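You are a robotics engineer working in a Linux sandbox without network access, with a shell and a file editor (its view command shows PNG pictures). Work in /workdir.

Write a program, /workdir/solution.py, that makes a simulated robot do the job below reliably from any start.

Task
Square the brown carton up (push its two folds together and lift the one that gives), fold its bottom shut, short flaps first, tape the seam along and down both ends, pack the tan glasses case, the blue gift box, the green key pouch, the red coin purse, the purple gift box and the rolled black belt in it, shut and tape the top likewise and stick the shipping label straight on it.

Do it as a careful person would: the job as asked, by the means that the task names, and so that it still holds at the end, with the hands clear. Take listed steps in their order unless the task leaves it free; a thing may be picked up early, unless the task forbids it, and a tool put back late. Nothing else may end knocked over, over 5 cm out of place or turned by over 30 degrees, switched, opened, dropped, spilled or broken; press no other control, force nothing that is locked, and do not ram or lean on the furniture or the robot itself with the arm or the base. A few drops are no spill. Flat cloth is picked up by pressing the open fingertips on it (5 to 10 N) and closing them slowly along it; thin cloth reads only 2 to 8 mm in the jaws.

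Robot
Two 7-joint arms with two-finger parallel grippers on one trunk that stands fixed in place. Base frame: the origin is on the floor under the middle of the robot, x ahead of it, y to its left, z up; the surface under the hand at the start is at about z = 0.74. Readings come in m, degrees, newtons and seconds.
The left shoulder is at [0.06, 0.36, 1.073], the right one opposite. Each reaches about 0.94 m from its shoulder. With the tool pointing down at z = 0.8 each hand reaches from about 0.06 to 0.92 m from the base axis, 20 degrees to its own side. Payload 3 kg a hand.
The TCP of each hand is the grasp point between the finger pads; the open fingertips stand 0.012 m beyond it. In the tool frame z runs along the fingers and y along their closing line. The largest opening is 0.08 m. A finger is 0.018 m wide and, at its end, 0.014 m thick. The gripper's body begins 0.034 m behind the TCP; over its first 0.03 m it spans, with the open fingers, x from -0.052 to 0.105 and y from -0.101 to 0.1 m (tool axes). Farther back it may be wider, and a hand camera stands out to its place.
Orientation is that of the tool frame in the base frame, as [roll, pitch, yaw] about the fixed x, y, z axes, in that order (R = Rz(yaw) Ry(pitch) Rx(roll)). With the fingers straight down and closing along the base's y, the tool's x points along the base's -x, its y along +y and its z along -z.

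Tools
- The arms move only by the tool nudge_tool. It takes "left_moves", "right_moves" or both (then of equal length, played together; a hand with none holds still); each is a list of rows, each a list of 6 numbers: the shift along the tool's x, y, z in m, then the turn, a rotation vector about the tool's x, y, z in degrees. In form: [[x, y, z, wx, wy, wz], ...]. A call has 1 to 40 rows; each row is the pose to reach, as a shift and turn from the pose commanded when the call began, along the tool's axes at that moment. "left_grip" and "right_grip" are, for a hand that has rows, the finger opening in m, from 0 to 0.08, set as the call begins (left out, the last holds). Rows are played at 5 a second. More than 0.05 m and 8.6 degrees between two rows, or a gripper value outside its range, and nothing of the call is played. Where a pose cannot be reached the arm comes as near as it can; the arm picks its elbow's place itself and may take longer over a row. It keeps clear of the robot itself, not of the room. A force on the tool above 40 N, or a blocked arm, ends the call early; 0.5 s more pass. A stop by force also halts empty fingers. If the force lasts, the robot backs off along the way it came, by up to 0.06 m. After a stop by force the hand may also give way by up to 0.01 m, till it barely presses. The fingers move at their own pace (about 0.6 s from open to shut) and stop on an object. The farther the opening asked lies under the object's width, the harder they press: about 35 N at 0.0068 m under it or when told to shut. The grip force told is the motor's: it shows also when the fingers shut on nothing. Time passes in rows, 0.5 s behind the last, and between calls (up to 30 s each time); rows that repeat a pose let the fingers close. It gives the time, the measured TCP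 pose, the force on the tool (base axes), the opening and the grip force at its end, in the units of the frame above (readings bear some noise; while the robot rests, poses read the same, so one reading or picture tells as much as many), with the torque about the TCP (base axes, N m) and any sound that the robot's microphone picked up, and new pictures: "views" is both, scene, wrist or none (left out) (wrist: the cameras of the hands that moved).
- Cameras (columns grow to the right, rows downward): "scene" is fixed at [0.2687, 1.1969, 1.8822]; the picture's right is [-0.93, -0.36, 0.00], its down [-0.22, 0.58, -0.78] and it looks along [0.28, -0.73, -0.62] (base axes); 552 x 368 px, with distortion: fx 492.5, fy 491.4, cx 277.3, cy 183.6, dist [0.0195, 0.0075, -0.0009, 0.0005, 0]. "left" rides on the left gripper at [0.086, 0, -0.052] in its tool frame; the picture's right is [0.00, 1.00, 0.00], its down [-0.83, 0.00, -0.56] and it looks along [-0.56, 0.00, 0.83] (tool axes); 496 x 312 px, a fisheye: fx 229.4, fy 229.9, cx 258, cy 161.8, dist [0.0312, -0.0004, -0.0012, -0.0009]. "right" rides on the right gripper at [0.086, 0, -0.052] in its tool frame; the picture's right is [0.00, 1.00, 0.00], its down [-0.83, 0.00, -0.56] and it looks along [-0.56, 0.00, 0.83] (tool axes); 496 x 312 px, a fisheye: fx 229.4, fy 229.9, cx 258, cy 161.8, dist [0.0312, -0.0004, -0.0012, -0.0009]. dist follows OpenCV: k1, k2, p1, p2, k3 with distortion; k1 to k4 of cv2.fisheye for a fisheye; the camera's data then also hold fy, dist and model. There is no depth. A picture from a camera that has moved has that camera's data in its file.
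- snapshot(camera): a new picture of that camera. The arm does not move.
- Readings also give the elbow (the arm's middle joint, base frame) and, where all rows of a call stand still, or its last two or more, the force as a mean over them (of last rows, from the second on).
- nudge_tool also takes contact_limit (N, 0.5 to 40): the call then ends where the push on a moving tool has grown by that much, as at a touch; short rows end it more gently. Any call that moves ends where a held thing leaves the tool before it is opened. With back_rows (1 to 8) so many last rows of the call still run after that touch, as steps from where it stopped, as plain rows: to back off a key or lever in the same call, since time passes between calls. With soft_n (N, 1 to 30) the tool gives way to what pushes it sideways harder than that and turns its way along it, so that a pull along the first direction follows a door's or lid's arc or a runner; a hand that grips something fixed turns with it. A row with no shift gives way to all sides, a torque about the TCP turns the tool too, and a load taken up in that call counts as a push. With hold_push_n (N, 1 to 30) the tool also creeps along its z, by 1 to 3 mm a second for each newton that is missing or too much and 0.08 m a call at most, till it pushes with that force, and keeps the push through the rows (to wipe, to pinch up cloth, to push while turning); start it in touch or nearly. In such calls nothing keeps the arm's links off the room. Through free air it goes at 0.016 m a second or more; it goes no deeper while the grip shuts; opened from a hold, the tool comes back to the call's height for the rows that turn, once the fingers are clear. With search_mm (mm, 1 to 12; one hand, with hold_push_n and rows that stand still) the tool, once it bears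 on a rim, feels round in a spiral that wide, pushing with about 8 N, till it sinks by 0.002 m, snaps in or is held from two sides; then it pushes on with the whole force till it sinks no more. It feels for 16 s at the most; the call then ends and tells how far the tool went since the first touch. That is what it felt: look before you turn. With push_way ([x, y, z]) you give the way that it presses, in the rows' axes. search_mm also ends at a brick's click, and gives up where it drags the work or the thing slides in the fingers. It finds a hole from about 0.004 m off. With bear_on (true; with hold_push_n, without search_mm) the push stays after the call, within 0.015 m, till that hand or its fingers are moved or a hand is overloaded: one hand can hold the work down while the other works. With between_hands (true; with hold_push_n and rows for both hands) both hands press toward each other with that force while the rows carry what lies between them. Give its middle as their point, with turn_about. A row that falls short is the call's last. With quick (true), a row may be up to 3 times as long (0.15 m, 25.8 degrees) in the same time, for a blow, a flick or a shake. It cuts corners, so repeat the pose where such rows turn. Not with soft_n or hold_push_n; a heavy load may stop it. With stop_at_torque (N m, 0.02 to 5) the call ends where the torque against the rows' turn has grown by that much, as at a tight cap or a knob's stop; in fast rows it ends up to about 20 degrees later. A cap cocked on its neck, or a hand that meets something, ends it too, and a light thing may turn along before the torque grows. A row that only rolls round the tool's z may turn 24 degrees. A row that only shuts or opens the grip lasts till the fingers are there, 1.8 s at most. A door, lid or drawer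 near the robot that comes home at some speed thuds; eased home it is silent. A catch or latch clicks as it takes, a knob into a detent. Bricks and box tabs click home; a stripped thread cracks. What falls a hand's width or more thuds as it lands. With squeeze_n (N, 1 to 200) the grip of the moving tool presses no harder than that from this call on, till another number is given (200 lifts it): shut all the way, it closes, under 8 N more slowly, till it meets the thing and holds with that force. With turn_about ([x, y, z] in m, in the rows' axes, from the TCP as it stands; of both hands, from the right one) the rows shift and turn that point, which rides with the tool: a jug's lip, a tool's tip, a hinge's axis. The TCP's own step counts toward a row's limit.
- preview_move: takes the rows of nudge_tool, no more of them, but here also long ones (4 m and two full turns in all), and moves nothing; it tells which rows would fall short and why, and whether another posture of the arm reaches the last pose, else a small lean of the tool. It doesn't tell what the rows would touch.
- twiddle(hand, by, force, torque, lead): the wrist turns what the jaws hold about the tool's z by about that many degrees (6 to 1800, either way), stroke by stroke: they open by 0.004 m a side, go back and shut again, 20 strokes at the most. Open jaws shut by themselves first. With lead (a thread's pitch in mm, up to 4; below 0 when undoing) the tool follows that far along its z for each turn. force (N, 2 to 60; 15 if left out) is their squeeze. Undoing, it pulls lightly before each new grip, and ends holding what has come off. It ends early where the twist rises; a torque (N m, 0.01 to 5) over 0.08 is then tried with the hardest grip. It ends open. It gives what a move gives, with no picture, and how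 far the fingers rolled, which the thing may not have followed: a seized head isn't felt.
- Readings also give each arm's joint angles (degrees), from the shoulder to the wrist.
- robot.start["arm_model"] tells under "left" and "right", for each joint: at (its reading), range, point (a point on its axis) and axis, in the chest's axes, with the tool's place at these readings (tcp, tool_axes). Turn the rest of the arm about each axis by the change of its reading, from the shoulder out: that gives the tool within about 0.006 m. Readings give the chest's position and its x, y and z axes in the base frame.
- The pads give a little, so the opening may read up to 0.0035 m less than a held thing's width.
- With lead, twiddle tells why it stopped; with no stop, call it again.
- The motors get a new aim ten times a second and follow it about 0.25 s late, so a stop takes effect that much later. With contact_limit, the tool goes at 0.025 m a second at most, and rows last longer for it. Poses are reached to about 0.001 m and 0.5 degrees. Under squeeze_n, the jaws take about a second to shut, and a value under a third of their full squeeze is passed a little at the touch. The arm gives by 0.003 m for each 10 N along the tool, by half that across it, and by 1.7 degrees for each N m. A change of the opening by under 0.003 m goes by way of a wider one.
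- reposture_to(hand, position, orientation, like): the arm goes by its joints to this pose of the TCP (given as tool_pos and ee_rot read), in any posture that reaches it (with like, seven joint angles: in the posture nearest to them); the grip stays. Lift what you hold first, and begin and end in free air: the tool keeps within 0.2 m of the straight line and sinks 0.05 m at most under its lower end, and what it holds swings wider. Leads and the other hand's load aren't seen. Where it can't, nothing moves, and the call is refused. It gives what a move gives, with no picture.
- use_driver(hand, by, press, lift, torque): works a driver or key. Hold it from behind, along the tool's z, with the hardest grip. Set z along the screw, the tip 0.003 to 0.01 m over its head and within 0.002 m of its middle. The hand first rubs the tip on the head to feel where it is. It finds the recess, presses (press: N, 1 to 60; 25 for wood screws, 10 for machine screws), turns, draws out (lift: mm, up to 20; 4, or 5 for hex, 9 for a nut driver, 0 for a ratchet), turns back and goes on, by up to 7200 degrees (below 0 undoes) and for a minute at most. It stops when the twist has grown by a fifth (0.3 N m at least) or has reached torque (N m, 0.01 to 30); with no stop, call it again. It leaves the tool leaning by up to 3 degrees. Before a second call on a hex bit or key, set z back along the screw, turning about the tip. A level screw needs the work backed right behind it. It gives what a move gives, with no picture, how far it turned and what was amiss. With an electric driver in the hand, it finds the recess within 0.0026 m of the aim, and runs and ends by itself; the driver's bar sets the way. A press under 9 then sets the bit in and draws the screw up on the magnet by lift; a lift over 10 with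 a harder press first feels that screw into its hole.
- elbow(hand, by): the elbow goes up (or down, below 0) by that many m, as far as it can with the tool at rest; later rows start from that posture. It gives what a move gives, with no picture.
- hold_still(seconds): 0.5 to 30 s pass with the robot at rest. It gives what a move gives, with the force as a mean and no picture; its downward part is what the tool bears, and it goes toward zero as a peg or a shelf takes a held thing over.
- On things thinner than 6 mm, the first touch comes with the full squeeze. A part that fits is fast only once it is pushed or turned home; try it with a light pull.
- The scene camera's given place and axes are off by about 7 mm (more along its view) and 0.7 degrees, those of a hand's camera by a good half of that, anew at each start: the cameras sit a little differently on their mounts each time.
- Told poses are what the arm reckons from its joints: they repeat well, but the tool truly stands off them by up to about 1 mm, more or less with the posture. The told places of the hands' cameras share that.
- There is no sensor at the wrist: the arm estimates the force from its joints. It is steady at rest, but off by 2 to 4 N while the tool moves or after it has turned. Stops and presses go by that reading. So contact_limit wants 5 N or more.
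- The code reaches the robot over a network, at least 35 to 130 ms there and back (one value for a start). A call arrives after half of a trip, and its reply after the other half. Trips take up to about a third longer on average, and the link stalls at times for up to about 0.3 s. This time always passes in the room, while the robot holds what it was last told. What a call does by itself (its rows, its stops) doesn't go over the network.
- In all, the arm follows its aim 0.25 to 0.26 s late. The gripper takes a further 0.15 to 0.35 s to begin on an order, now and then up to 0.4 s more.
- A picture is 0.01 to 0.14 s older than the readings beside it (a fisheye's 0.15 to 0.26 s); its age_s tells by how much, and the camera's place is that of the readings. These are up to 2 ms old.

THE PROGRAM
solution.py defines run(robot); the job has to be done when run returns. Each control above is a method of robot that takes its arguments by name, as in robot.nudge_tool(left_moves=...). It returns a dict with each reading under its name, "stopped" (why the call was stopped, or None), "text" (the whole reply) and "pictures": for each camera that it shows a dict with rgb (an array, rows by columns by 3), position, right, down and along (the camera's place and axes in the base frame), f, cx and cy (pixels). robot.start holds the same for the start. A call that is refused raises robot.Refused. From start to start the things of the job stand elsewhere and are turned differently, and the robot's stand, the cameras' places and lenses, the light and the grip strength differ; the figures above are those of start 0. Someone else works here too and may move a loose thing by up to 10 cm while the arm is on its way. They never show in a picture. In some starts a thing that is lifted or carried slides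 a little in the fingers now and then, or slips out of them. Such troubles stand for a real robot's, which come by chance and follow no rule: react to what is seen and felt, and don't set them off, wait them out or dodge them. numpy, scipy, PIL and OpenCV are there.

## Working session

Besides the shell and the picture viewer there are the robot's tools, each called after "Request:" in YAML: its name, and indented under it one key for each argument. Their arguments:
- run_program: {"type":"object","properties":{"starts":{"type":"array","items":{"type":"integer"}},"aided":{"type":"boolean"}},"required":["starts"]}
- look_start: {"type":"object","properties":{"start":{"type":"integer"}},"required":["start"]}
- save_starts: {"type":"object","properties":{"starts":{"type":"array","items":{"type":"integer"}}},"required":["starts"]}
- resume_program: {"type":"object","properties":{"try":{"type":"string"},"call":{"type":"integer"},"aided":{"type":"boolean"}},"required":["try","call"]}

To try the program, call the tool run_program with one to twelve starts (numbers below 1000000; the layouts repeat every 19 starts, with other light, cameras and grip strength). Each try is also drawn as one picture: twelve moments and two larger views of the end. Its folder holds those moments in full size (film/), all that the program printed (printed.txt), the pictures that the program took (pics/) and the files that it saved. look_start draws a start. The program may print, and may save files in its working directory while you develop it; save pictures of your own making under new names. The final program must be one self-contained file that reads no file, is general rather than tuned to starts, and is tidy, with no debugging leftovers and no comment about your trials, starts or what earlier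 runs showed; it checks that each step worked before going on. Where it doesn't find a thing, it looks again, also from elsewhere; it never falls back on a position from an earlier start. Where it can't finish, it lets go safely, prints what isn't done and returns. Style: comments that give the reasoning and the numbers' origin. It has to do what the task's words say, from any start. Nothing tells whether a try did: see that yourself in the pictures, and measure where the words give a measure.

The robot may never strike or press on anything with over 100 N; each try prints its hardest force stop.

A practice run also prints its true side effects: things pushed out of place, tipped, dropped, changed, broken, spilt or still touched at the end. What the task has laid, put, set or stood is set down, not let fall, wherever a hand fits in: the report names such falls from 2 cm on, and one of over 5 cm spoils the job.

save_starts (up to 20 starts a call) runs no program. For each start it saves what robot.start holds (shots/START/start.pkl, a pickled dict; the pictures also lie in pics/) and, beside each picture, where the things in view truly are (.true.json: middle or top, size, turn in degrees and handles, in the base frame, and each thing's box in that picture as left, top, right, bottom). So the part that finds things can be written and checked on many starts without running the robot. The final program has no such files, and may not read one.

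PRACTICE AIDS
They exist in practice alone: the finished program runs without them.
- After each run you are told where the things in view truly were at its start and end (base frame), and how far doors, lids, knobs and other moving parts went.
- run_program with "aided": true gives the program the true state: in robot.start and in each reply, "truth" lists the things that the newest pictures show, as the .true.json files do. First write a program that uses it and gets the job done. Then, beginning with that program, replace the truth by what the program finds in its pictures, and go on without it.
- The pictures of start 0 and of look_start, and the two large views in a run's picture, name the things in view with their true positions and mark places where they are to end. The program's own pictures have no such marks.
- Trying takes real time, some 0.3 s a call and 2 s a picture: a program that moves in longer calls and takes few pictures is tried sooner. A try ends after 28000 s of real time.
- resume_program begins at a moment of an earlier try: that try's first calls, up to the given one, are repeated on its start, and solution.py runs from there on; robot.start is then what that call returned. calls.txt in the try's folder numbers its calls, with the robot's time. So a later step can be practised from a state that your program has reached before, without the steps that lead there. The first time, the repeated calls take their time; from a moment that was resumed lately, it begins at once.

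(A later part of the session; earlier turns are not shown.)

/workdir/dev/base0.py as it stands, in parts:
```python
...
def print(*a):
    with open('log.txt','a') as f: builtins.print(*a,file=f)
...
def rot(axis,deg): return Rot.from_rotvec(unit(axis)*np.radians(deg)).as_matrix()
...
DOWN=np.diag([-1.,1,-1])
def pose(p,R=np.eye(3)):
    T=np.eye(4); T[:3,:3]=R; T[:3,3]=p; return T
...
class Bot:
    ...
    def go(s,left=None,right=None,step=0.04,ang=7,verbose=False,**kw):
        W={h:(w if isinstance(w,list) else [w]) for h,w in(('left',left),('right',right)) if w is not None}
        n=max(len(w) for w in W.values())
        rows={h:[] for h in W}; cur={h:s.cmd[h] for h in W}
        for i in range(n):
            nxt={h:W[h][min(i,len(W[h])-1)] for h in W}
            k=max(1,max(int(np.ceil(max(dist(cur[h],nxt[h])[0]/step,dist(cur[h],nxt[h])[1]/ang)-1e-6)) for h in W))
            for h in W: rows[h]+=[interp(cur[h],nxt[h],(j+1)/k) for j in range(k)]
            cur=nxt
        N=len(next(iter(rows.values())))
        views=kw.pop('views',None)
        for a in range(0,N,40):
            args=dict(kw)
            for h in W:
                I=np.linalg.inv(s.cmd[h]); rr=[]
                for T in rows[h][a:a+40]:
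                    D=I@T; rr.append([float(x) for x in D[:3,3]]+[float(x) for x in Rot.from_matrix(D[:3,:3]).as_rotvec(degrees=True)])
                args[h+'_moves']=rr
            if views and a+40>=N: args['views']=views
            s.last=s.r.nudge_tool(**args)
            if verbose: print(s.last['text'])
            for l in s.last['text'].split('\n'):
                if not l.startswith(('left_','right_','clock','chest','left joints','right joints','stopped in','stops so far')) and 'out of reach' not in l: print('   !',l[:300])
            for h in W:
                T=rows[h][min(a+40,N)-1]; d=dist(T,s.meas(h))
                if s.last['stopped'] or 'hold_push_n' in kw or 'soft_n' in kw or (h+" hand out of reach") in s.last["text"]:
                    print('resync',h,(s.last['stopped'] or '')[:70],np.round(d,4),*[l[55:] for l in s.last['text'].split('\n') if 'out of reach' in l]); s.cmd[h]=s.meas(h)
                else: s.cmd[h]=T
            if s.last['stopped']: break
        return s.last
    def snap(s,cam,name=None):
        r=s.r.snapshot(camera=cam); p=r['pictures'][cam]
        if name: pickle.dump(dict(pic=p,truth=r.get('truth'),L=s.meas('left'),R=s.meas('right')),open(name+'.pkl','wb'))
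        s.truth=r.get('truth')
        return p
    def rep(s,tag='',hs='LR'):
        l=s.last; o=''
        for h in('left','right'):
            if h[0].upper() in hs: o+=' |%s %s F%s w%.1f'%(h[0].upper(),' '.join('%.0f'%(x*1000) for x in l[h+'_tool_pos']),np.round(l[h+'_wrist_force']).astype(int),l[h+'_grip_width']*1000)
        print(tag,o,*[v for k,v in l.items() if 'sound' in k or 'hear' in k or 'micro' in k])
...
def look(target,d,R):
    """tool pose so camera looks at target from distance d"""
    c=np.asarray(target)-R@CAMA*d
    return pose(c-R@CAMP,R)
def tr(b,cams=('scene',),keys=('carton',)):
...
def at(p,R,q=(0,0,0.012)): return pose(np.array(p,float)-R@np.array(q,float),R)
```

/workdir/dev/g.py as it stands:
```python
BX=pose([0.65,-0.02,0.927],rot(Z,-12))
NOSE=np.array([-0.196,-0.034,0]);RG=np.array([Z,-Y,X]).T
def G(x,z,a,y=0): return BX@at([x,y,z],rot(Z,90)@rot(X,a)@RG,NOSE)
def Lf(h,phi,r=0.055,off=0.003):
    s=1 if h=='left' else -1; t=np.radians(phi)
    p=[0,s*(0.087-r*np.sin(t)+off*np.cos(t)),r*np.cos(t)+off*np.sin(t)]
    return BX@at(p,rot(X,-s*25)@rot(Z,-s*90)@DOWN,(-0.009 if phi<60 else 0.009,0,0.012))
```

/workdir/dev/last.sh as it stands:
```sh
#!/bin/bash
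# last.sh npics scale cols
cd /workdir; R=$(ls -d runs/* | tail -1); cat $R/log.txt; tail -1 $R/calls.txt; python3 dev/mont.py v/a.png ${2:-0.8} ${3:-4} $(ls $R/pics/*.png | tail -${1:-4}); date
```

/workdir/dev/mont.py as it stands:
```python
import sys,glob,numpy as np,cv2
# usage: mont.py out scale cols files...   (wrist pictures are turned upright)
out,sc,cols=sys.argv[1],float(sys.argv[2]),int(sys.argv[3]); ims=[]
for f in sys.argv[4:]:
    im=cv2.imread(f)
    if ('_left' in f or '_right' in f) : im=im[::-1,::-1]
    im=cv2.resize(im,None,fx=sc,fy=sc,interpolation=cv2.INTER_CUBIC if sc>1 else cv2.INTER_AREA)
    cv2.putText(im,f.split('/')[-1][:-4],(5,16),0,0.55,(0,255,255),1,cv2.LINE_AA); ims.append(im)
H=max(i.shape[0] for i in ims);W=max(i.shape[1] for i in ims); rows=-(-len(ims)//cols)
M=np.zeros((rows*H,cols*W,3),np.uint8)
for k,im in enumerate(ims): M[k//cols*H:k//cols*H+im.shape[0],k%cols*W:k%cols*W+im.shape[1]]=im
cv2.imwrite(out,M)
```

```bash
cd /workdir && dev/last.sh 6 1 3
```

```text
held  |L 589 -8 946 F[ 1  2 16] w79.6 |R 700 -368 950 F[-1 -1 -2] w49.9
ready  |L 589 -8 943 F[ 3  1 12] w79.6 |R 852 -64 1069 F[ 2  2 -6] w21.8
[-12.0, 58.3, 39.3, 64.1, 70.3, 55.4, 69.0]
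   TRUTH brown carton inside [0.647, -0.024, 0.921] yaw -12.0 tilt None; left bottom flap=89.7; back bottom flap=89.2; front bottom flap=89; red tape gun [0.864, -0.065, 1.012] yaw 167.0 tilt 90
0.137  |L 589 -8 943 F[ 3  2 13] w79.6 |R 834 -60 1073 F[ 3  2 -8] w21.8
   ! heard: rip
0.132  |L 589 -8 943 F[ 3  1 12] w79.6 |R 830 -59 1072 F[ 5  1 -6] w21.8 rip
0.127  |L 588 -8 943 F[ 1  2 13] w79.6 |R 826 -58 1073 F[ 8  1 -6] w21.8
-0.03  |L 588 -8 943 F[ 2  2 13] w79.6 |R 827 -59 1088 F[ 5  2 -7] w21.8
-0.015  |L 588 -8 943 F[ 1  2 13] w79.6 |R 827 -58 1103 F[ 5  1 -7] w21.8
0.005  |L 589 -8 943 F[ 2  0 12] w79.6 |R 827 -58 1124 F[ 4  1 -4] w21.8
   TRUTH brown carton inside [0.647, -0.024, 0.921] yaw -12.0 tilt None; red tape gun [0.84, -0.06, 1.067] yaw 166.0 tilt 90
   ! heard: snap, rip
top  |L 589 -8 942 F[ 3  0 10] w79.6 |R 782 -49 1137 F[ 3  0 -2] w21.8 snap, rip
   ! heard: rip
top  |L 589 -8 942 F[ 3  0 10] w79.6 |R 753 -42 1137 F[ 2  3 -3] w21.8 rip
   TRUTH brown carton inside [0.647, -0.024, 0.921] yaw -12.0 tilt None; left bottom flap=90; back bottom flap=90.3; front bottom flap=90.3; red tape gun [0.769, -0.045, 1.082] yaw 133.0 tilt 90
112 224.8 s snapshot
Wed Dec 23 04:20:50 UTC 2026
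```

View /workdir/v/a.png

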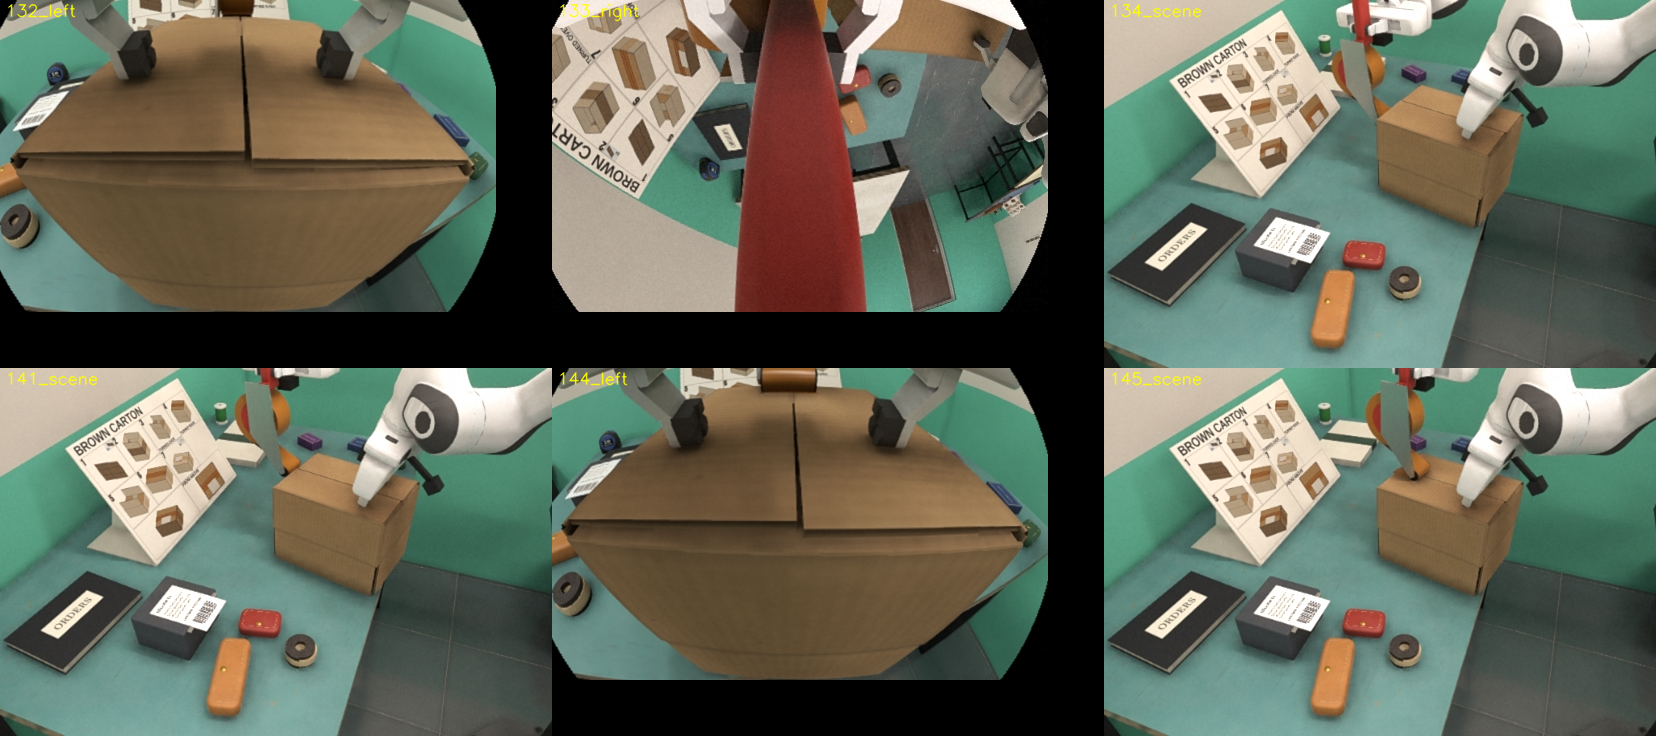

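```bash
cd /workdir && cat > dev/e12.py <<'EOF'
def run(robot):
    b=Bot(robot); b.cmd['right']=G(0.07,0.014,0)
    print({k:v for k,v in b.last.items() if 'hear' in k or 'sound' in k})
    b.go(right=G(0.07,0.012,0))
    b.go(left=[pose([0,0,0.05])@b.cmd['left'],pose([0.6,0.15,1.02],rot(Z,-40)@DOWN),BX@look([0.09,0,0],0.22,rot(Z,-80)@rot(Y,-15)@DOWN)]); b.rep('off')
    tr(b,('left',),('bottom flap','tape'))
    for x in(0.05,0.03,0.01,-0.02,-0.05):
        b.go(right=G(x,0.012,0),step=0.005); b.rep(str(x),'R')
    tr(b,('left',),('bottom flap','inside','tape'))
    b.go(left=BX@look([0.12,0,-0.02],0.2,rot(Z,-120)@rot(Y,-20)@DOWN))
    tr(b,('left','scene'),('bottom flap','inside','tape'))
EOF
cat dev/base0.py dev/g.py dev/e12.py > solution.py
```

```text
(no output)
```

Request:
resume_program:
  try: "022_start2"
  call: 110
  aided: true

```text
start 2: the program ran to its end; ended at 239 s after 12 calls; force stops 0; side effects: order gun is still touched; picture: runs/023_start2/film.png
truly, at the start (base frame, m): brown carton middle [0.738, 0.035, 0.742], turned -90.0 degrees; tan glasses case middle [0.737, 0.368, 0.756], turned 106.0 degrees; brown carton inside top [0.693, 0.035, 0.828], turned -90.0 degrees; blue gift box middle [0.707, -0.547, 0.751], turned -17.0 degrees; green key pouch middle [0.595, -0.501, 0.751], turned 97.0 degrees; red coin purse middle [0.735, 0.24, 0.752], turned -167.0 degrees; purple gift box middle [0.88, -0.517, 0.754], turned 151.0 degrees; rolled black belt middle [0.64, 0.277, 0.755], turned 103.0 degrees; shipping label middle [0.848, 0.3, 0.815], turned -90.0 degrees; brown carton right bottom flap middle [0.648, -0.17, 0.745], turned to -0.0 degrees (shut 90.0, open 0.0); brown carton back bottom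 flap middle [0.644, -0.135, 0.752], turned to 0.0 degrees (shut 90.0, open 0.0); brown carton left bottom flap middle [0.648, 0.07, 0.749], turned to 0.0 degrees (shut 90.0, open 0.0); brown carton back wall middle [0.738, -0.135, 0.752], turned to 178.0 degrees (shut 90.0, open 0.0); brown carton front bottom flap middle [0.644, 0.035, 0.742], turned to 0.0 degrees (shut 90.0, open 0.0); red tape gun middle [0.752, -0.35, 0.769], turned 0.0 degrees; brown carton left wall middle [0.738, 0.07, 0.749], turned to 2.0 degrees (shut 90.0, open 0.0)
truly, at the end (base frame, m): tan glasses case middle [0.737, 0.368, 0.756], turned 106.0 degrees; brown carton inside top [0.647, -0.024, 0.921], turned -12.0 degrees; blue gift box middle [0.707, -0.547, 0.751], turned -17.0 degrees; green key pouch middle [0.595, -0.501, 0.751], turned 97.0 degrees; red coin purse middle [0.735, 0.24, 0.752], turned -167.0 degrees; purple gift box middle [0.88, -0.517, 0.754], turned 151.0 degrees; rolled black belt middle [0.64, 0.277, 0.755], turned 103.0 degrees; shipping label middle [0.848, 0.3, 0.815], turned -90.0 degrees; red tape gun middle [0.652, -0.02, 1.081], turned 150.0 degrees; brown carton right bottom flap middle [0.726, -0.04, 0.923], turned to 90.0 degrees (shut 90.0, open 0.0); brown carton back bottom flap middle [0.659, 0.018, 0.927], turned to 90.3 degrees (shut 90.0, open 0.0); brown carton right wall middle [0.768, -0.049, 0.876], turned to 88.9 degrees (shut 90.0, open 0.0); brown carton back wall middle [0.668, 0.061, 0.876], turned to 91.1 degrees (shut 90.0, open 0.0); brown carton front bottom flap middle [0.638, -0.066, 0.927], turned to 90.3 degrees (shut 90.0, open 0.0); brown carton left bottom flap middle [0.572, -0.008, 0.923], turned to 90.0 degrees (shut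 90.0, open 0.0); brown carton right top flap middle [0.768, -0.049, 0.787], turned to -0.0 degrees (shut 90.0, open 0.0)
truly, parts that move: brown carton right bottom flap turns from 90 (shut) to 0 (open) degrees: -0 at the start, -0 to 90 on the way, 90 at the end; brown carton back bottom flap turns from 90 (shut) to 0 (open) degrees: 0 at the start, 0 to 90.3 on the way, 90.3 at the end; brown carton left bottom flap turns from 90 (shut) to 0 (open) degrees: 0 at the start, 0 to 90 on the way, 90 at the end; brown carton back wall turns from 90 (shut) to 0 (open) degrees: 178 at the start, 91.1 to 178 on the way, 91.1 at the end; brown carton front bottom flap turns from 90 (shut) to 0 (open) degrees: 0 at the start, 0 to 90.3 on the way, 90.3 at the end; brown carton left wall turns from 90 (shut) to 0 (open) degrees: 2 at the start, 2 to 88.9 on the way, 88.9 at the end; brown carton left top flap turns from 90 (shut) to 0 (open) degrees: -0 at the start, -0 to -0 on the way, -0 at the end; brown carton back top flap turns from 90 (shut) to 0 (open) degrees: 1.3 at the start, 1 to 1.4 on the way, 1.3 at the end
```

```bash
cd /workdir && dev/last.sh 4 1.4 2
```

```text
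{'heard': 'rip'}
off  |L 740 32 1038 F[ 1 -5  8] w80.0 |R 753 -42 1137 F[3 2 3] w21.8
   TRUTH red tape gun [0.769, -0.045, 1.082] yaw 152.0 tilt 90; right bottom flap=90; back bottom flap=90.3; front bottom flap=90.3; left bottom flap=90
   ! heard: rip
0.05  |R 734 -38 1137 F[4 2 3] w21.8 rip
   ! heard: rip
0.03  |R 714 -35 1138 F[3 1 4] w21.8 rip
   ! heard: rip
0.01  |R 694 -30 1137 F[4 1 4] w21.8 rip
   ! heard: rip
-0.02  |R 665 -24 1137 F[3 2 4] w21.8 rip
   ! heard: rip
-0.05  |R 636 -18 1137 F[5 0 4] w21.8 rip
   TRUTH brown carton inside [0.647, -0.024, 0.921] yaw -12.0 tilt None; red tape gun [0.653, -0.02, 1.081] yaw 145.0 tilt 90; right bottom flap=90; back bottom flap=90.3; front bottom flap=90.3; left bottom flap=90
resync left  [ 0.041  19.8588] n: row 4 (row 4: the arm is stretched; short by 0.014 m and 6.0 degrees)
   TRUTH brown carton inside [0.647, -0.024, 0.921] yaw -12.0 tilt None; red tape gun [0.652, -0.02, 1.081] yaw 150.0 tilt 90; right bottom flap=90; back bottom flap=90.3; front bottom flap=90.3; left bottom flap=90
122 238.7 s snapshot
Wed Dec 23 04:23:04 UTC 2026
```

View /workdir/v/a.png

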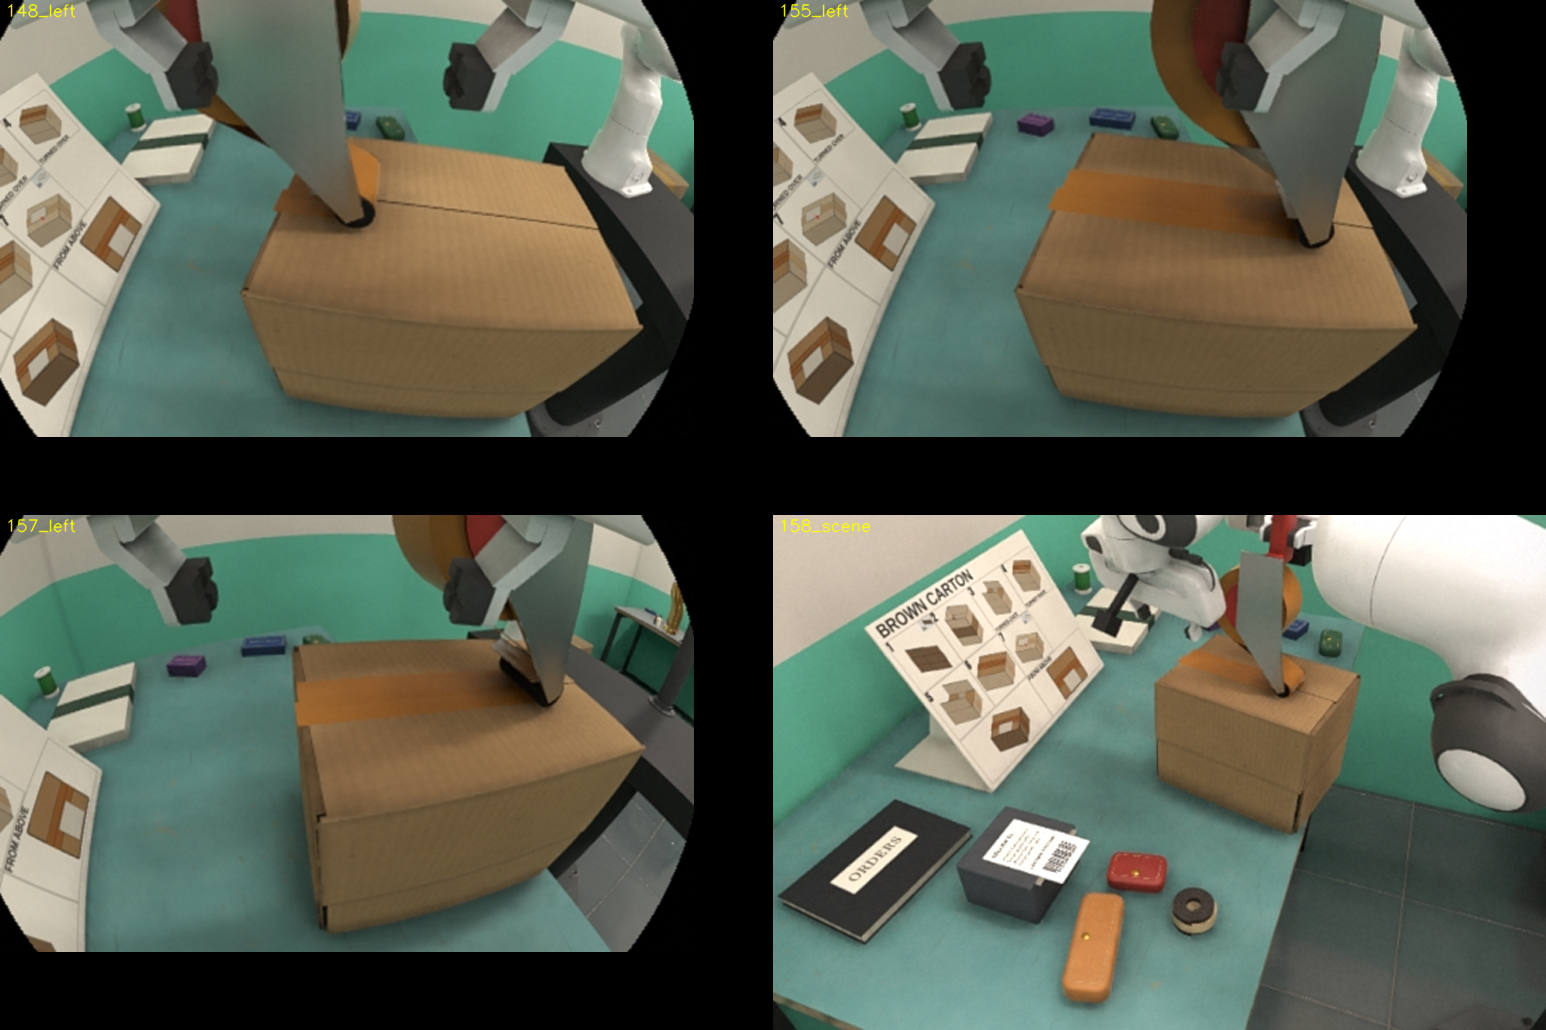

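```bash
cd /workdir
cat > dev/e13.py <<'EOF'
def run(robot):
    global BX
    b=Bot(robot); b.cmd['right']=G(-0.05,0.012,0); BX=pose([0.6487,-0.024,0.927],rot(Z,-12))
    RL=rot(Z,-90)@rot(Y,-15)@DOWN
    b.go(left=[BX@at([0.06,0.05,0.04],RL),BX@at([0.06,0.05,-0.001],RL)],right=[G(-0.08,0.012,-10),G(-0.11,0.012,-25)],step=0.01); b.rep('held')
    W=[G(-0.122-0.009*np.sin(np.radians(t)),0.001+0.0105*np.cos(np.radians(t)),-25-t*0.45) for t in range(0,91,15)]
    b.go(right=W,step=0.005); b.rep('round')
    for z in(-0.025,-0.055):
        b.go(right=G(-0.130,z,-65),step=0.005); b.rep(str(z),'R')
    tr(b,('scene',),('inside','gun')); print(b.last['right_joint angles'])
    for a in(-50,-40,-35,-30,-25,-15):
        t=np.radians(90+a); d=max(0.0125,-0.011*np.cos(t)+0.0235*np.sin(t))
        b.go(right=G(-0.119-d,-0.055,a)); b.rep(str(a),'R')
        if 'snap' in (b.last.get('heard') or ''): break
    b.snap('scene')
    for k in range(1,4):
        b.go(right=G(-0.119-d-0.01*k,-0.055-0.005*k,a)); b.rep('pull','R')
    tr(b,('scene',),('inside','gun'))
    b.go(right=[G(-0.2,-0.05,-30),G(-0.2,0.0,-20,-0.2)])
    T=b.cmd['left']; W=[BX@pose([0,0,0],rot(Z,t))@np.linalg.inv(BX)@T for t in range(0,100,6)]
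    b.go(left=[pose([0,0,0.06])@T,pose([0.55,0.1,1.05],rot(Z,-40)@DOWN),BX@look([-0.12,0,-0.03],0.2,rot(Z,-20)@rot(Y,-35)@DOWN)]); tr(b,('left',),('inside','bottom flap'))
    b.go(left=[pose([0.55,0.1,1.05],rot(Z,-40)@DOWN),pose([0.75,0.15,1.0],rot(Z,-100)@DOWN),BX@look([0.12,0,-0.03],0.17,rot(Z,-125)@rot(Y,-15)@DOWN)]); b.snap('left')
EOF
cat dev/base0.py dev/g.py dev/e13.py > solution.py; tail -5 runs/023_start2/calls.txt
```

```text
118 236.9 s nudge_tool
119 237.0 s snapshot
120 238.5 s nudge_tool
121 238.6 s snapshot
122 238.7 s snapshot
```

Request:
resume_program:
  try: "023_start2"
  call: 118
  aided: true

```text
start 2: the program ran to its end; ended at 273 s after 21 calls; force stops 1, the hardest at 44 N; side effects: order gun is still touched; picture: runs/024_start2/film.png
truly, at the start (base frame, m): brown carton middle [0.738, 0.035, 0.742], turned -90.0 degrees; tan glasses case middle [0.737, 0.368, 0.756], turned 106.0 degrees; brown carton inside top [0.693, 0.035, 0.828], turned -90.0 degrees; blue gift box middle [0.707, -0.547, 0.751], turned -17.0 degrees; green key pouch middle [0.595, -0.501, 0.751], turned 97.0 degrees; red coin purse middle [0.735, 0.24, 0.752], turned -167.0 degrees; purple gift box middle [0.88, -0.517, 0.754], turned 151.0 degrees; rolled black belt middle [0.64, 0.277, 0.755], turned 103.0 degrees; shipping label middle [0.848, 0.3, 0.815], turned -90.0 degrees; brown carton right bottom flap middle [0.648, -0.17, 0.745], turned to -0.0 degrees (shut 90.0, open 0.0); brown carton back bottom flap middle [0.644, -0.135, 0.752], turned to 0.0 degrees (shut 90.0, open 0.0); brown carton left bottom flap middle [0.648, 0.07, 0.749], turned to 0.0 degrees (shut 90.0, open 0.0); brown carton back wall middle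 [0.738, -0.135, 0.752], turned to 178.0 degrees (shut 90.0, open 0.0); brown carton front bottom flap middle [0.644, 0.035, 0.742], turned to 0.0 degrees (shut 90.0, open 0.0); red tape gun middle [0.752, -0.35, 0.769], turned 0.0 degrees; brown carton left wall middle [0.738, 0.07, 0.749], turned to 2.0 degrees (shut 90.0, open 0.0)
truly, at the end (base frame, m): brown carton middle [0.726, -0.119, 0.876], turned -3.0 degrees; tan glasses case middle [0.737, 0.368, 0.756], turned 106.0 degrees; brown carton inside top [0.732, -0.033, 0.921], turned -3.0 degrees; blue gift box middle [0.707, -0.547, 0.751], turned -17.0 degrees; green key pouch middle [0.595, -0.501, 0.751], turned 97.0 degrees; red coin purse middle [0.735, 0.24, 0.752], turned -167.0 degrees; purple gift box middle [0.88, -0.517, 0.754], turned 151.0 degrees; rolled black belt middle [0.64, 0.277, 0.755], turned 103.0 degrees; shipping label middle [0.848, 0.3, 0.815], turned -90.0 degrees; red tape gun middle [0.41, -0.176, 1.083], turned -7.0 degrees; brown carton back bottom flap middle [0.737, 0.011, 0.927], turned to 90.2 degrees (shut 90.0, open 0.0); brown carton right bottom flap middle [0.812, -0.037, 0.923], turned to 90.0 degrees (shut 90.0, open 0.0); brown carton back wall middle [0.74, 0.054, 0.876], turned to 91.1 degrees (shut 90.0, open 0.0); brown carton front bottom flap middle [0.729, -0.076, 0.927], turned to 90.1 degrees (shut 90.0, open 0.0); brown carton left bottom flap middle [0.655, -0.029, 0.923], turned to 90.0 degrees (shut 90.0, open 0.0); brown carton right wall middle [0.855, -0.04, 0.876], turned to 88.9 degrees (shut 90.0, open 0.0)
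truly, parts that move: brown carton right bottom flap turns from 90 (shut) to 0 (open) degrees: -0 at the start, -0 to 90 on the way, 90 at the end; brown carton back bottom flap turns from 90 (shut) to 0 (open) degrees: 0 at the start, 0 to 90.3 on the way, 90.2 at the end; brown carton left bottom flap turns from 90 (shut) to 0 (open) degrees: 0 at the start, 0 to 92.2 on the way, 90 at the end; brown carton back wall turns from 90 (shut) to 0 (open) degrees: 178 at the start, 91.1 to 178 on the way, 91.1 at the end; brown carton front bottom flap turns from 90 (shut) to 0 (open) degrees: 0 at the start, 0 to 90.3 on the way, 90.1 at the end; brown carton left wall turns from 90 (shut) to 0 (open) degrees: 2 at the start, 2 to 88.9 on the way, 88.9 at the end; brown carton left top flap turns from 90 (shut) to 0 (open) degrees: -0 at the start, -0 to -0 on the way, -0 at the end; brown carton right wall turns from 90 (shut) to 0 (open) degrees: 88.9 at the start, 88.9 to 88.9 on the way, 88.9 at the end
```

```bash
cd /workdir && dev/last.sh 5 1 3
```

```text
   ! the left forearm leant on something, up to 16 N
   ! heard: rip
held  |L 718 16 943 F[ 0 -6 17] w80.0 |R 491 9 1132 F[3 2 1] w21.8 rip
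round  |L 718 16 943 F[ 2 -6 16] w80.0 |R 359 38 1043 F[0 2 2] w21.8
-0.025  |R 360 39 1020 F[-8  3  9] w23.8
-0.055  |R 360 40 989 F[-10   4   9] w27.3
   TRUTH brown carton inside [0.665, -0.027, 0.921] yaw -9.0 tilt None; red tape gun [0.413, 0.033, 1.001] yaw -8.0 tilt 90
[-43.6, -22.6, 88.2, 159.0, 148.9, 83.8, -38.0]
-50  |R 391 32 1028 F[-12   4  12] w28.9
-40  |R 420 27 1050 F[-9  3 14] w29.6
-35  |R 434 24 1059 F[-12   2  21] w30.0
-30  |R 448 21 1067 F[-11   2  20] w30.8
-25  |R 462 19 1074 F[-12   3  28] w31.6
   ! heard: snap
resync right stopped in row 2 (right hand): the force on the tool passed its limit  [0.0181 7.9444]
-15  |R 481 16 1078 F[ 2  2 -7] w21.8 snap
pull  |R 486 11 1066 F[ 2  2 -6] w21.8
pull  |R 477 12 1061 F[ 3  2 -6] w21.8
pull  |R 466 14 1056 F[ 3  1 -6] w21.8
   TRUTH brown carton inside [0.731, -0.033, 0.921] yaw -4.0 tilt None; red tape gun [0.495, 0.01, 1.013] yaw -5.0 tilt 92
   TRUTH brown carton inside [0.732, -0.033, 0.921] yaw -3.0 tilt None; left bottom flap=90; back bottom flap=90.2; front bottom flap=90.1
resync left  [ 0.0678 14.6196] n: row 19 (row 19: the arm is stretched; short by 0.006 m and 1.0 degrees)
139 272.7 s snapshot
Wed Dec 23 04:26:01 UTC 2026
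```

View /workdir/v/a.png

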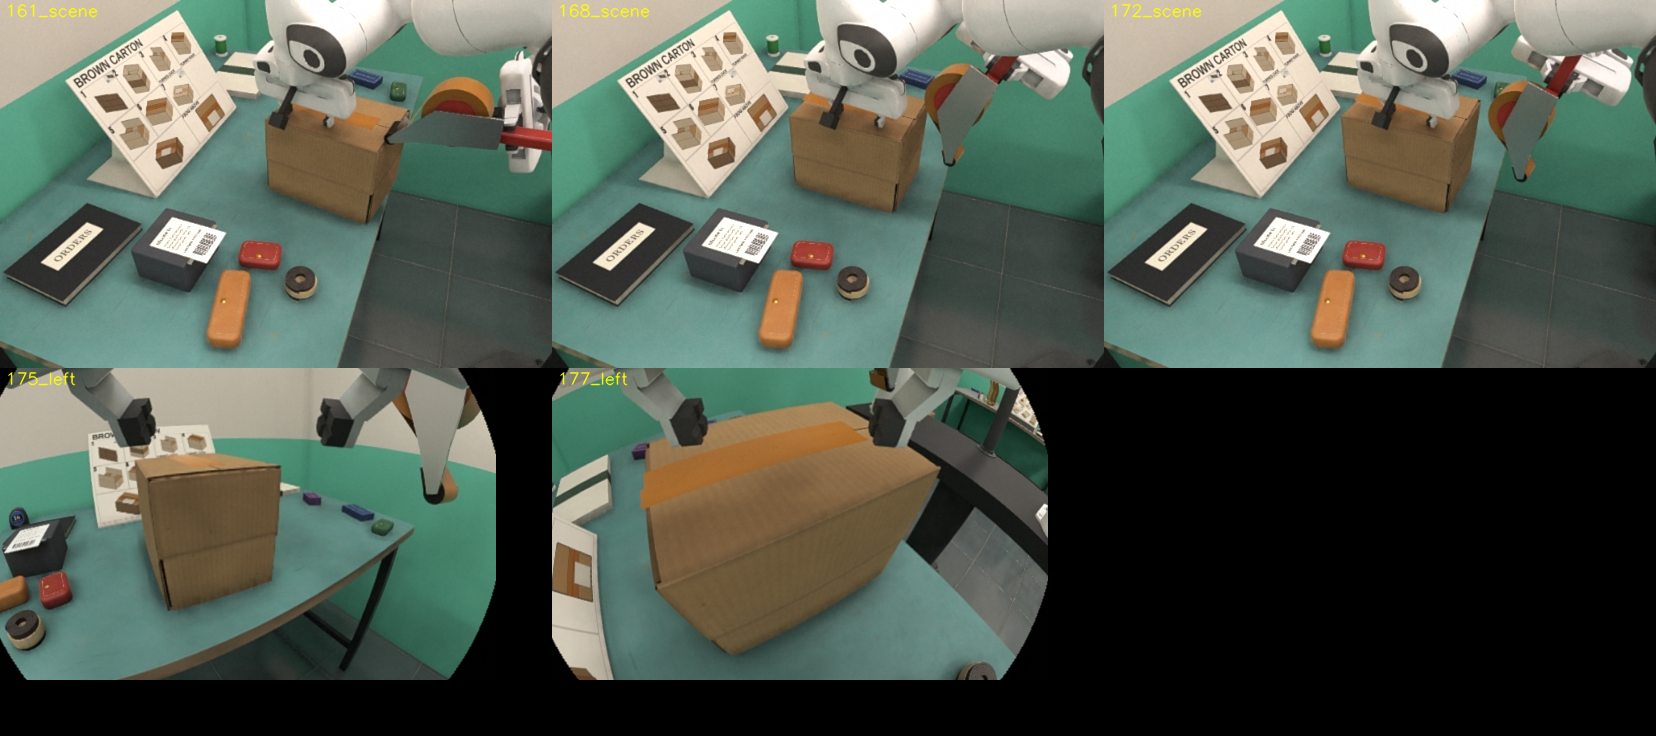

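```bash
cd /workdir && python3 - <<'EOF'
import cv2,numpy as np,glob
def crop(f,x,y,w,h,s,flip=False):
    im=cv2.imread(f)
    if flip: im=im[::-1,::-1]
    return cv2.resize(im[y:y+h,x:x+w],None,fx=s,fy=s,interpolation=cv2.INTER_CUBIC)
print(sorted(glob.glob('runs/024_start2/film/*')))
F=sorted(glob.glob('runs/024_start2/film/*'))
a=[crop('runs/024_start2/pics/161_scene.png',320,70,130,100,4),crop('runs/022_start2/pics/141_scene.png',230,50,130,100,4),crop('runs/023_start2/pics/157_left.png',170,100,130,100,4,True)]
b=[crop(F[1],280,70,130,100,4),crop(F[2],320,70,130,100,4),crop('runs/023_start2/pics/157_left.png',310,60,130,100,4,True)]
cv2.imwrite('v/a.png',np.vstack([np.hstack(a),np.hstack(b)]))
EOF
tail -22 runs/024_start2/calls.txt | head -8
```

```text
['runs/024_start2/film/00_223s.png', 'runs/024_start2/film/01_235s.png', 'runs/024_start2/film/02_235s.png', 'runs/024_start2/film/03_249s.png', 'runs/024_start2/film/04_249s.png', 'runs/024_start2/film/05_253s.png', 'runs/024_start2/film/06_253s.png', 'runs/024_start2/film/07_258s.png', 'runs/024_start2/film/08_258s.png', 'runs/024_start2/film/09_261s.png', 'runs/024_start2/film/10_261s.png', 'runs/024_start2/film/11_273s.png']
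118 236.9 s nudge_tool
119 240.7 s nudge_tool
120 249.1 s nudge_tool
121 250.7 s nudge_tool
122 252.5 s nudge_tool
123 252.6 s snapshot
124 253.8 s nudge_tool
125 254.8 s nudge_tool
```

View /workdir/v/a.png

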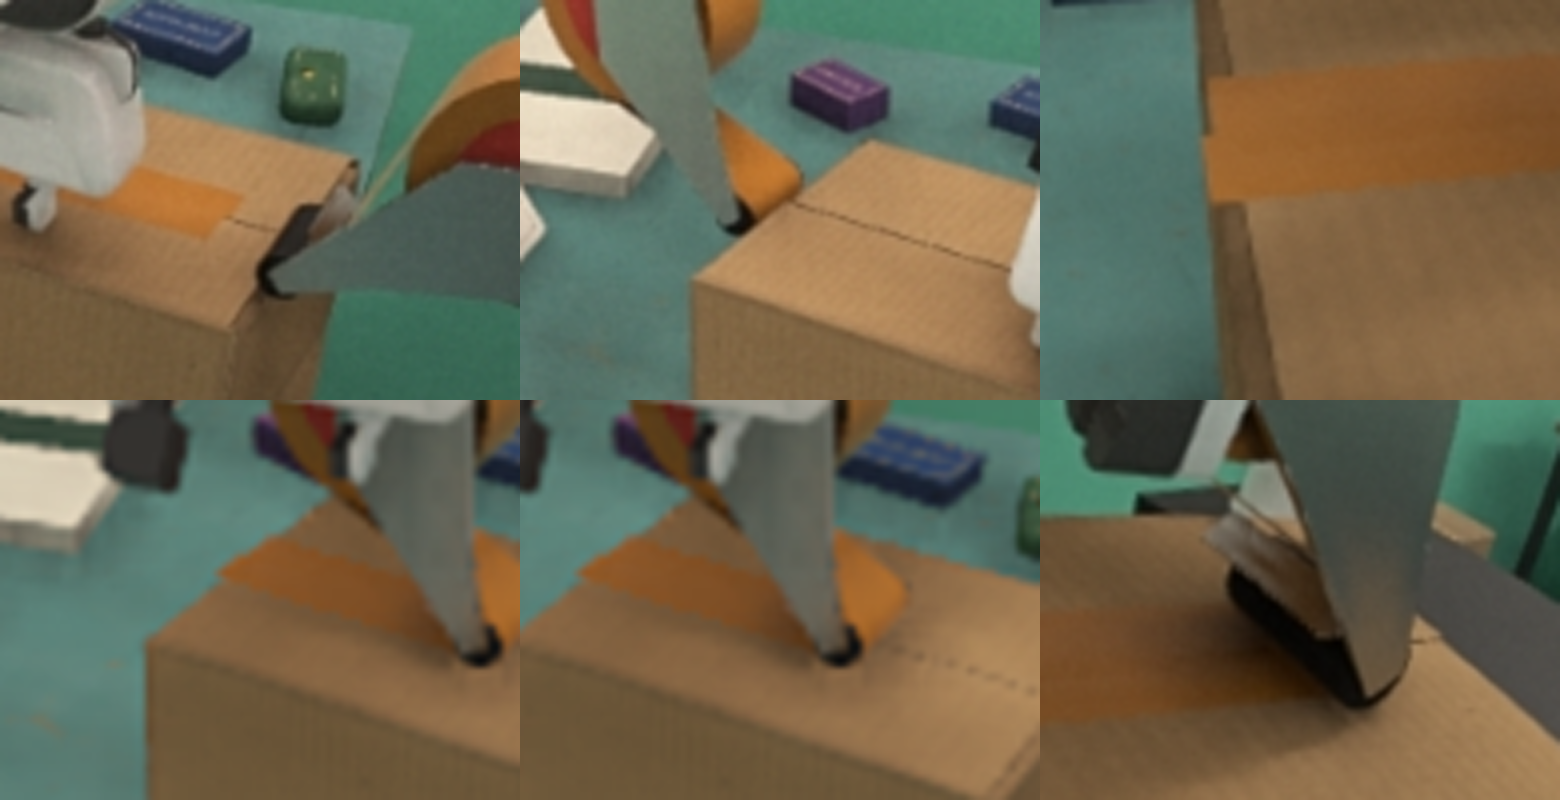

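```bash
cd /workdir && cat > dev/e14.py <<'EOF'
def run(robot):
    global BX
    b=Bot(robot); b.cmd['right']=G(0.07,0.014,0); BX=pose([0.6487,-0.024,0.927],rot(Z,-12))
    b.go(right=G(0.07,0.012,0))
    b.go(left=[pose([0,0,0.05])@b.cmd['left'],pose([0.6,0.2,1.02],rot(Z,-40)@DOWN),BX@look([0.0,0,0.01],0.26,rot(Z,-90)@rot(Y,-35)@DOWN)]); b.rep('off')
    x=0.07
    for a in(-10,-20,-30,-40,-50,-60,-70):
        b.go(right=G(x,0.011+a*0.00004,a)); x-=0.022
        b.go(right=G(x,0.011+a*0.00004,a),step=0.005); b.rep('%g %g'%(x,a),'R')
        if a in(-30,-50,-70): b.snap('left')
    b.go(right=G(x,0.012,0)); b.rep('back','R'); b.snap('left')
    for z in(0.02,0.03,0.045,0.06,0.08):
        b.go(right=G(x,z,0)); b.rep('up %g'%z,'R')
    b.snap('left')
EOF
sed -i "s/'stops so far'))/'stops so far','heard'))/" dev/base0.py; cat dev/base0.py dev/g.py dev/e14.py > solution.py
```

```text
(no output)
```

Request:
resume_program:
  try: "022_start2"
  call: 110
  aided: true

```text
start 2: the program ran to its end; ended at 255 s after 27 calls; force stops 0; side effects: order gun is still touched; picture: runs/025_start2/film.png
truly, at the start (base frame, m): brown carton middle [0.738, 0.035, 0.742], turned -90.0 degrees; tan glasses case middle [0.737, 0.368, 0.756], turned 106.0 degrees; brown carton inside top [0.693, 0.035, 0.828], turned -90.0 degrees; blue gift box middle [0.707, -0.547, 0.751], turned -17.0 degrees; green key pouch middle [0.595, -0.501, 0.751], turned 97.0 degrees; red coin purse middle [0.735, 0.24, 0.752], turned -167.0 degrees; purple gift box middle [0.88, -0.517, 0.754], turned 151.0 degrees; rolled black belt middle [0.64, 0.277, 0.755], turned 103.0 degrees; shipping label middle [0.848, 0.3, 0.815], turned -90.0 degrees; brown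 carton right bottom flap middle [0.648, -0.17, 0.745], turned to -0.0 degrees (shut 90.0, open 0.0); brown carton back bottom flap middle [0.644, -0.135, 0.752], turned to 0.0 degrees (shut 90.0, open 0.0); brown carton left bottom flap middle [0.648, 0.07, 0.749], turned to 0.0 degrees (shut 90.0, open 0.0); brown carton back wall middle [0.738, -0.135, 0.752], turned to 178.0 degrees (shut 90.0, open 0.0); brown carton front bottom flap middle [0.644, 0.035, 0.742], turned to 0.0 degrees (shut 90.0, open 0.0); red tape gun middle [0.752, -0.35, 0.769], turned 0.0 degrees; brown carton left wall middle [0.738, 0.07, 0.749], turned to 2.0 degrees (shut 90.0, open 0.0)
truly, at the end (base frame, m): tan glasses case middle [0.737, 0.368, 0.756], turned 106.0 degrees; brown carton inside top [0.647, -0.024, 0.921], turned -12.0 degrees; blue gift box middle [0.707, -0.547, 0.751], turned -17.0 degrees; green key pouch middle [0.595, -0.501, 0.751], turned 97.0 degrees; red coin purse middle [0.735, 0.24, 0.752], turned -167.0 degrees; purple gift box middle [0.88, -0.517, 0.754], turned 151.0 degrees; rolled black belt middle [0.64, 0.277, 0.755], turned 103.0 degrees; shipping label middle [0.848, 0.3, 0.815], turned -90.0 degrees; red tape gun middle [0.617, -0.016, 1.151], turned 117.0 degrees; brown carton back bottom flap middle [0.659, 0.019, 0.927], turned to 90.3 degrees (shut 90.0, open 0.0); brown carton back wall middle [0.668, 0.061, 0.876], turned to 91.1 degrees (shut 90.0, open 0.0); brown carton left bottom flap middle [0.572, -0.008, 0.923], turned to 90.0 degrees (shut 90.0, open 0.0); brown carton front bottom flap middle [0.638, -0.066, 0.927], turned to 90.3 degrees (shut 90.0, open 0.0); brown carton left wall middle [0.53, 0.002, 0.876], turned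 to 88.9 degrees (shut 90.0, open 0.0); brown carton back top flap middle [0.668, 0.06, 0.783], turned to 1.4 degrees (shut 90.0, open 0.0); brown carton left top flap middle [0.53, 0.002, 0.787], turned to -0.0 degrees (shut 90.0, open 0.0)
truly, parts that move: brown carton right bottom flap turns from 90 (shut) to 0 (open) degrees: -0 at the start, -0 to -0 on the way, -0 at the end; brown carton back bottom flap turns from 90 (shut) to 0 (open) degrees: 0 at the start, 0 to 90.3 on the way, 90.3 at the end; brown carton left bottom flap turns from 90 (shut) to 0 (open) degrees: 0 at the start, 0 to 90 on the way, 90 at the end; brown carton back wall turns from 90 (shut) to 0 (open) degrees: 178 at the start, 91.1 to 178 on the way, 91.1 at the end; brown carton front bottom flap turns from 90 (shut) to 0 (open) degrees: 0 at the start, 0 to 90.3 on the way, 90.3 at the end; brown carton left wall turns from 90 (shut) to 0 (open) degrees: 2 at the start, 2 to 88.9 on the way, 88.9 at the end; brown carton left top flap turns from 90 (shut) to 0 (open) degrees: -0 at the start, -0 to -0 on the way, -0 at the end; brown carton right wall turns from 90 (shut) to 0 (open) degrees: 88.9 at the start, 88.9 to 88.9 on the way, 88.9 at the end
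```

```bash
cd /workdir && dev/last.sh 5 1 3
```

```text
off  |L 677 116 1032 F[ 4 -5  9] w80.0 |R 752 -46 1137 F[4 4 3] w21.8
0.048 -10  |R 696 -35 1140 F[4 1 6] w21.8 rip
0.026 -20  |R 641 -23 1136 F[3 1 6] w21.8 rip
0.004 -30  |R 587 -11 1126 F[4 2 3] w21.8 rip
-0.018 -40  |R 535 0 1110 F[3 0 2] w21.8 rip
-0.04 -50  |R 485 11 1089 F[3 0 2] w21.8 rip
-0.062 -60  |R 439 21 1064 F[3 1 1] w21.8 rip
-0.084 -70  |R 398 30 1035 F[ 3  1 -2] w21.8 rip
back  |R 600 -14 1134 F[ 2  2 -3] w21.8 rip, rip
up 0.02  |R 601 -14 1142 F[ 3  2 -7] w21.8
up 0.03  |R 601 -14 1153 F[ 2  3 -6] w21.8
up 0.045  |R 600 -14 1168 F[ 3  4 -6] w21.8
up 0.06  |R 600 -14 1182 F[ 2  2 -4] w21.8
up 0.08  |R 600 -14 1203 F[ 3  1 -7] w21.8
137 255.0 s snapshot
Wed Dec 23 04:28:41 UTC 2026
```

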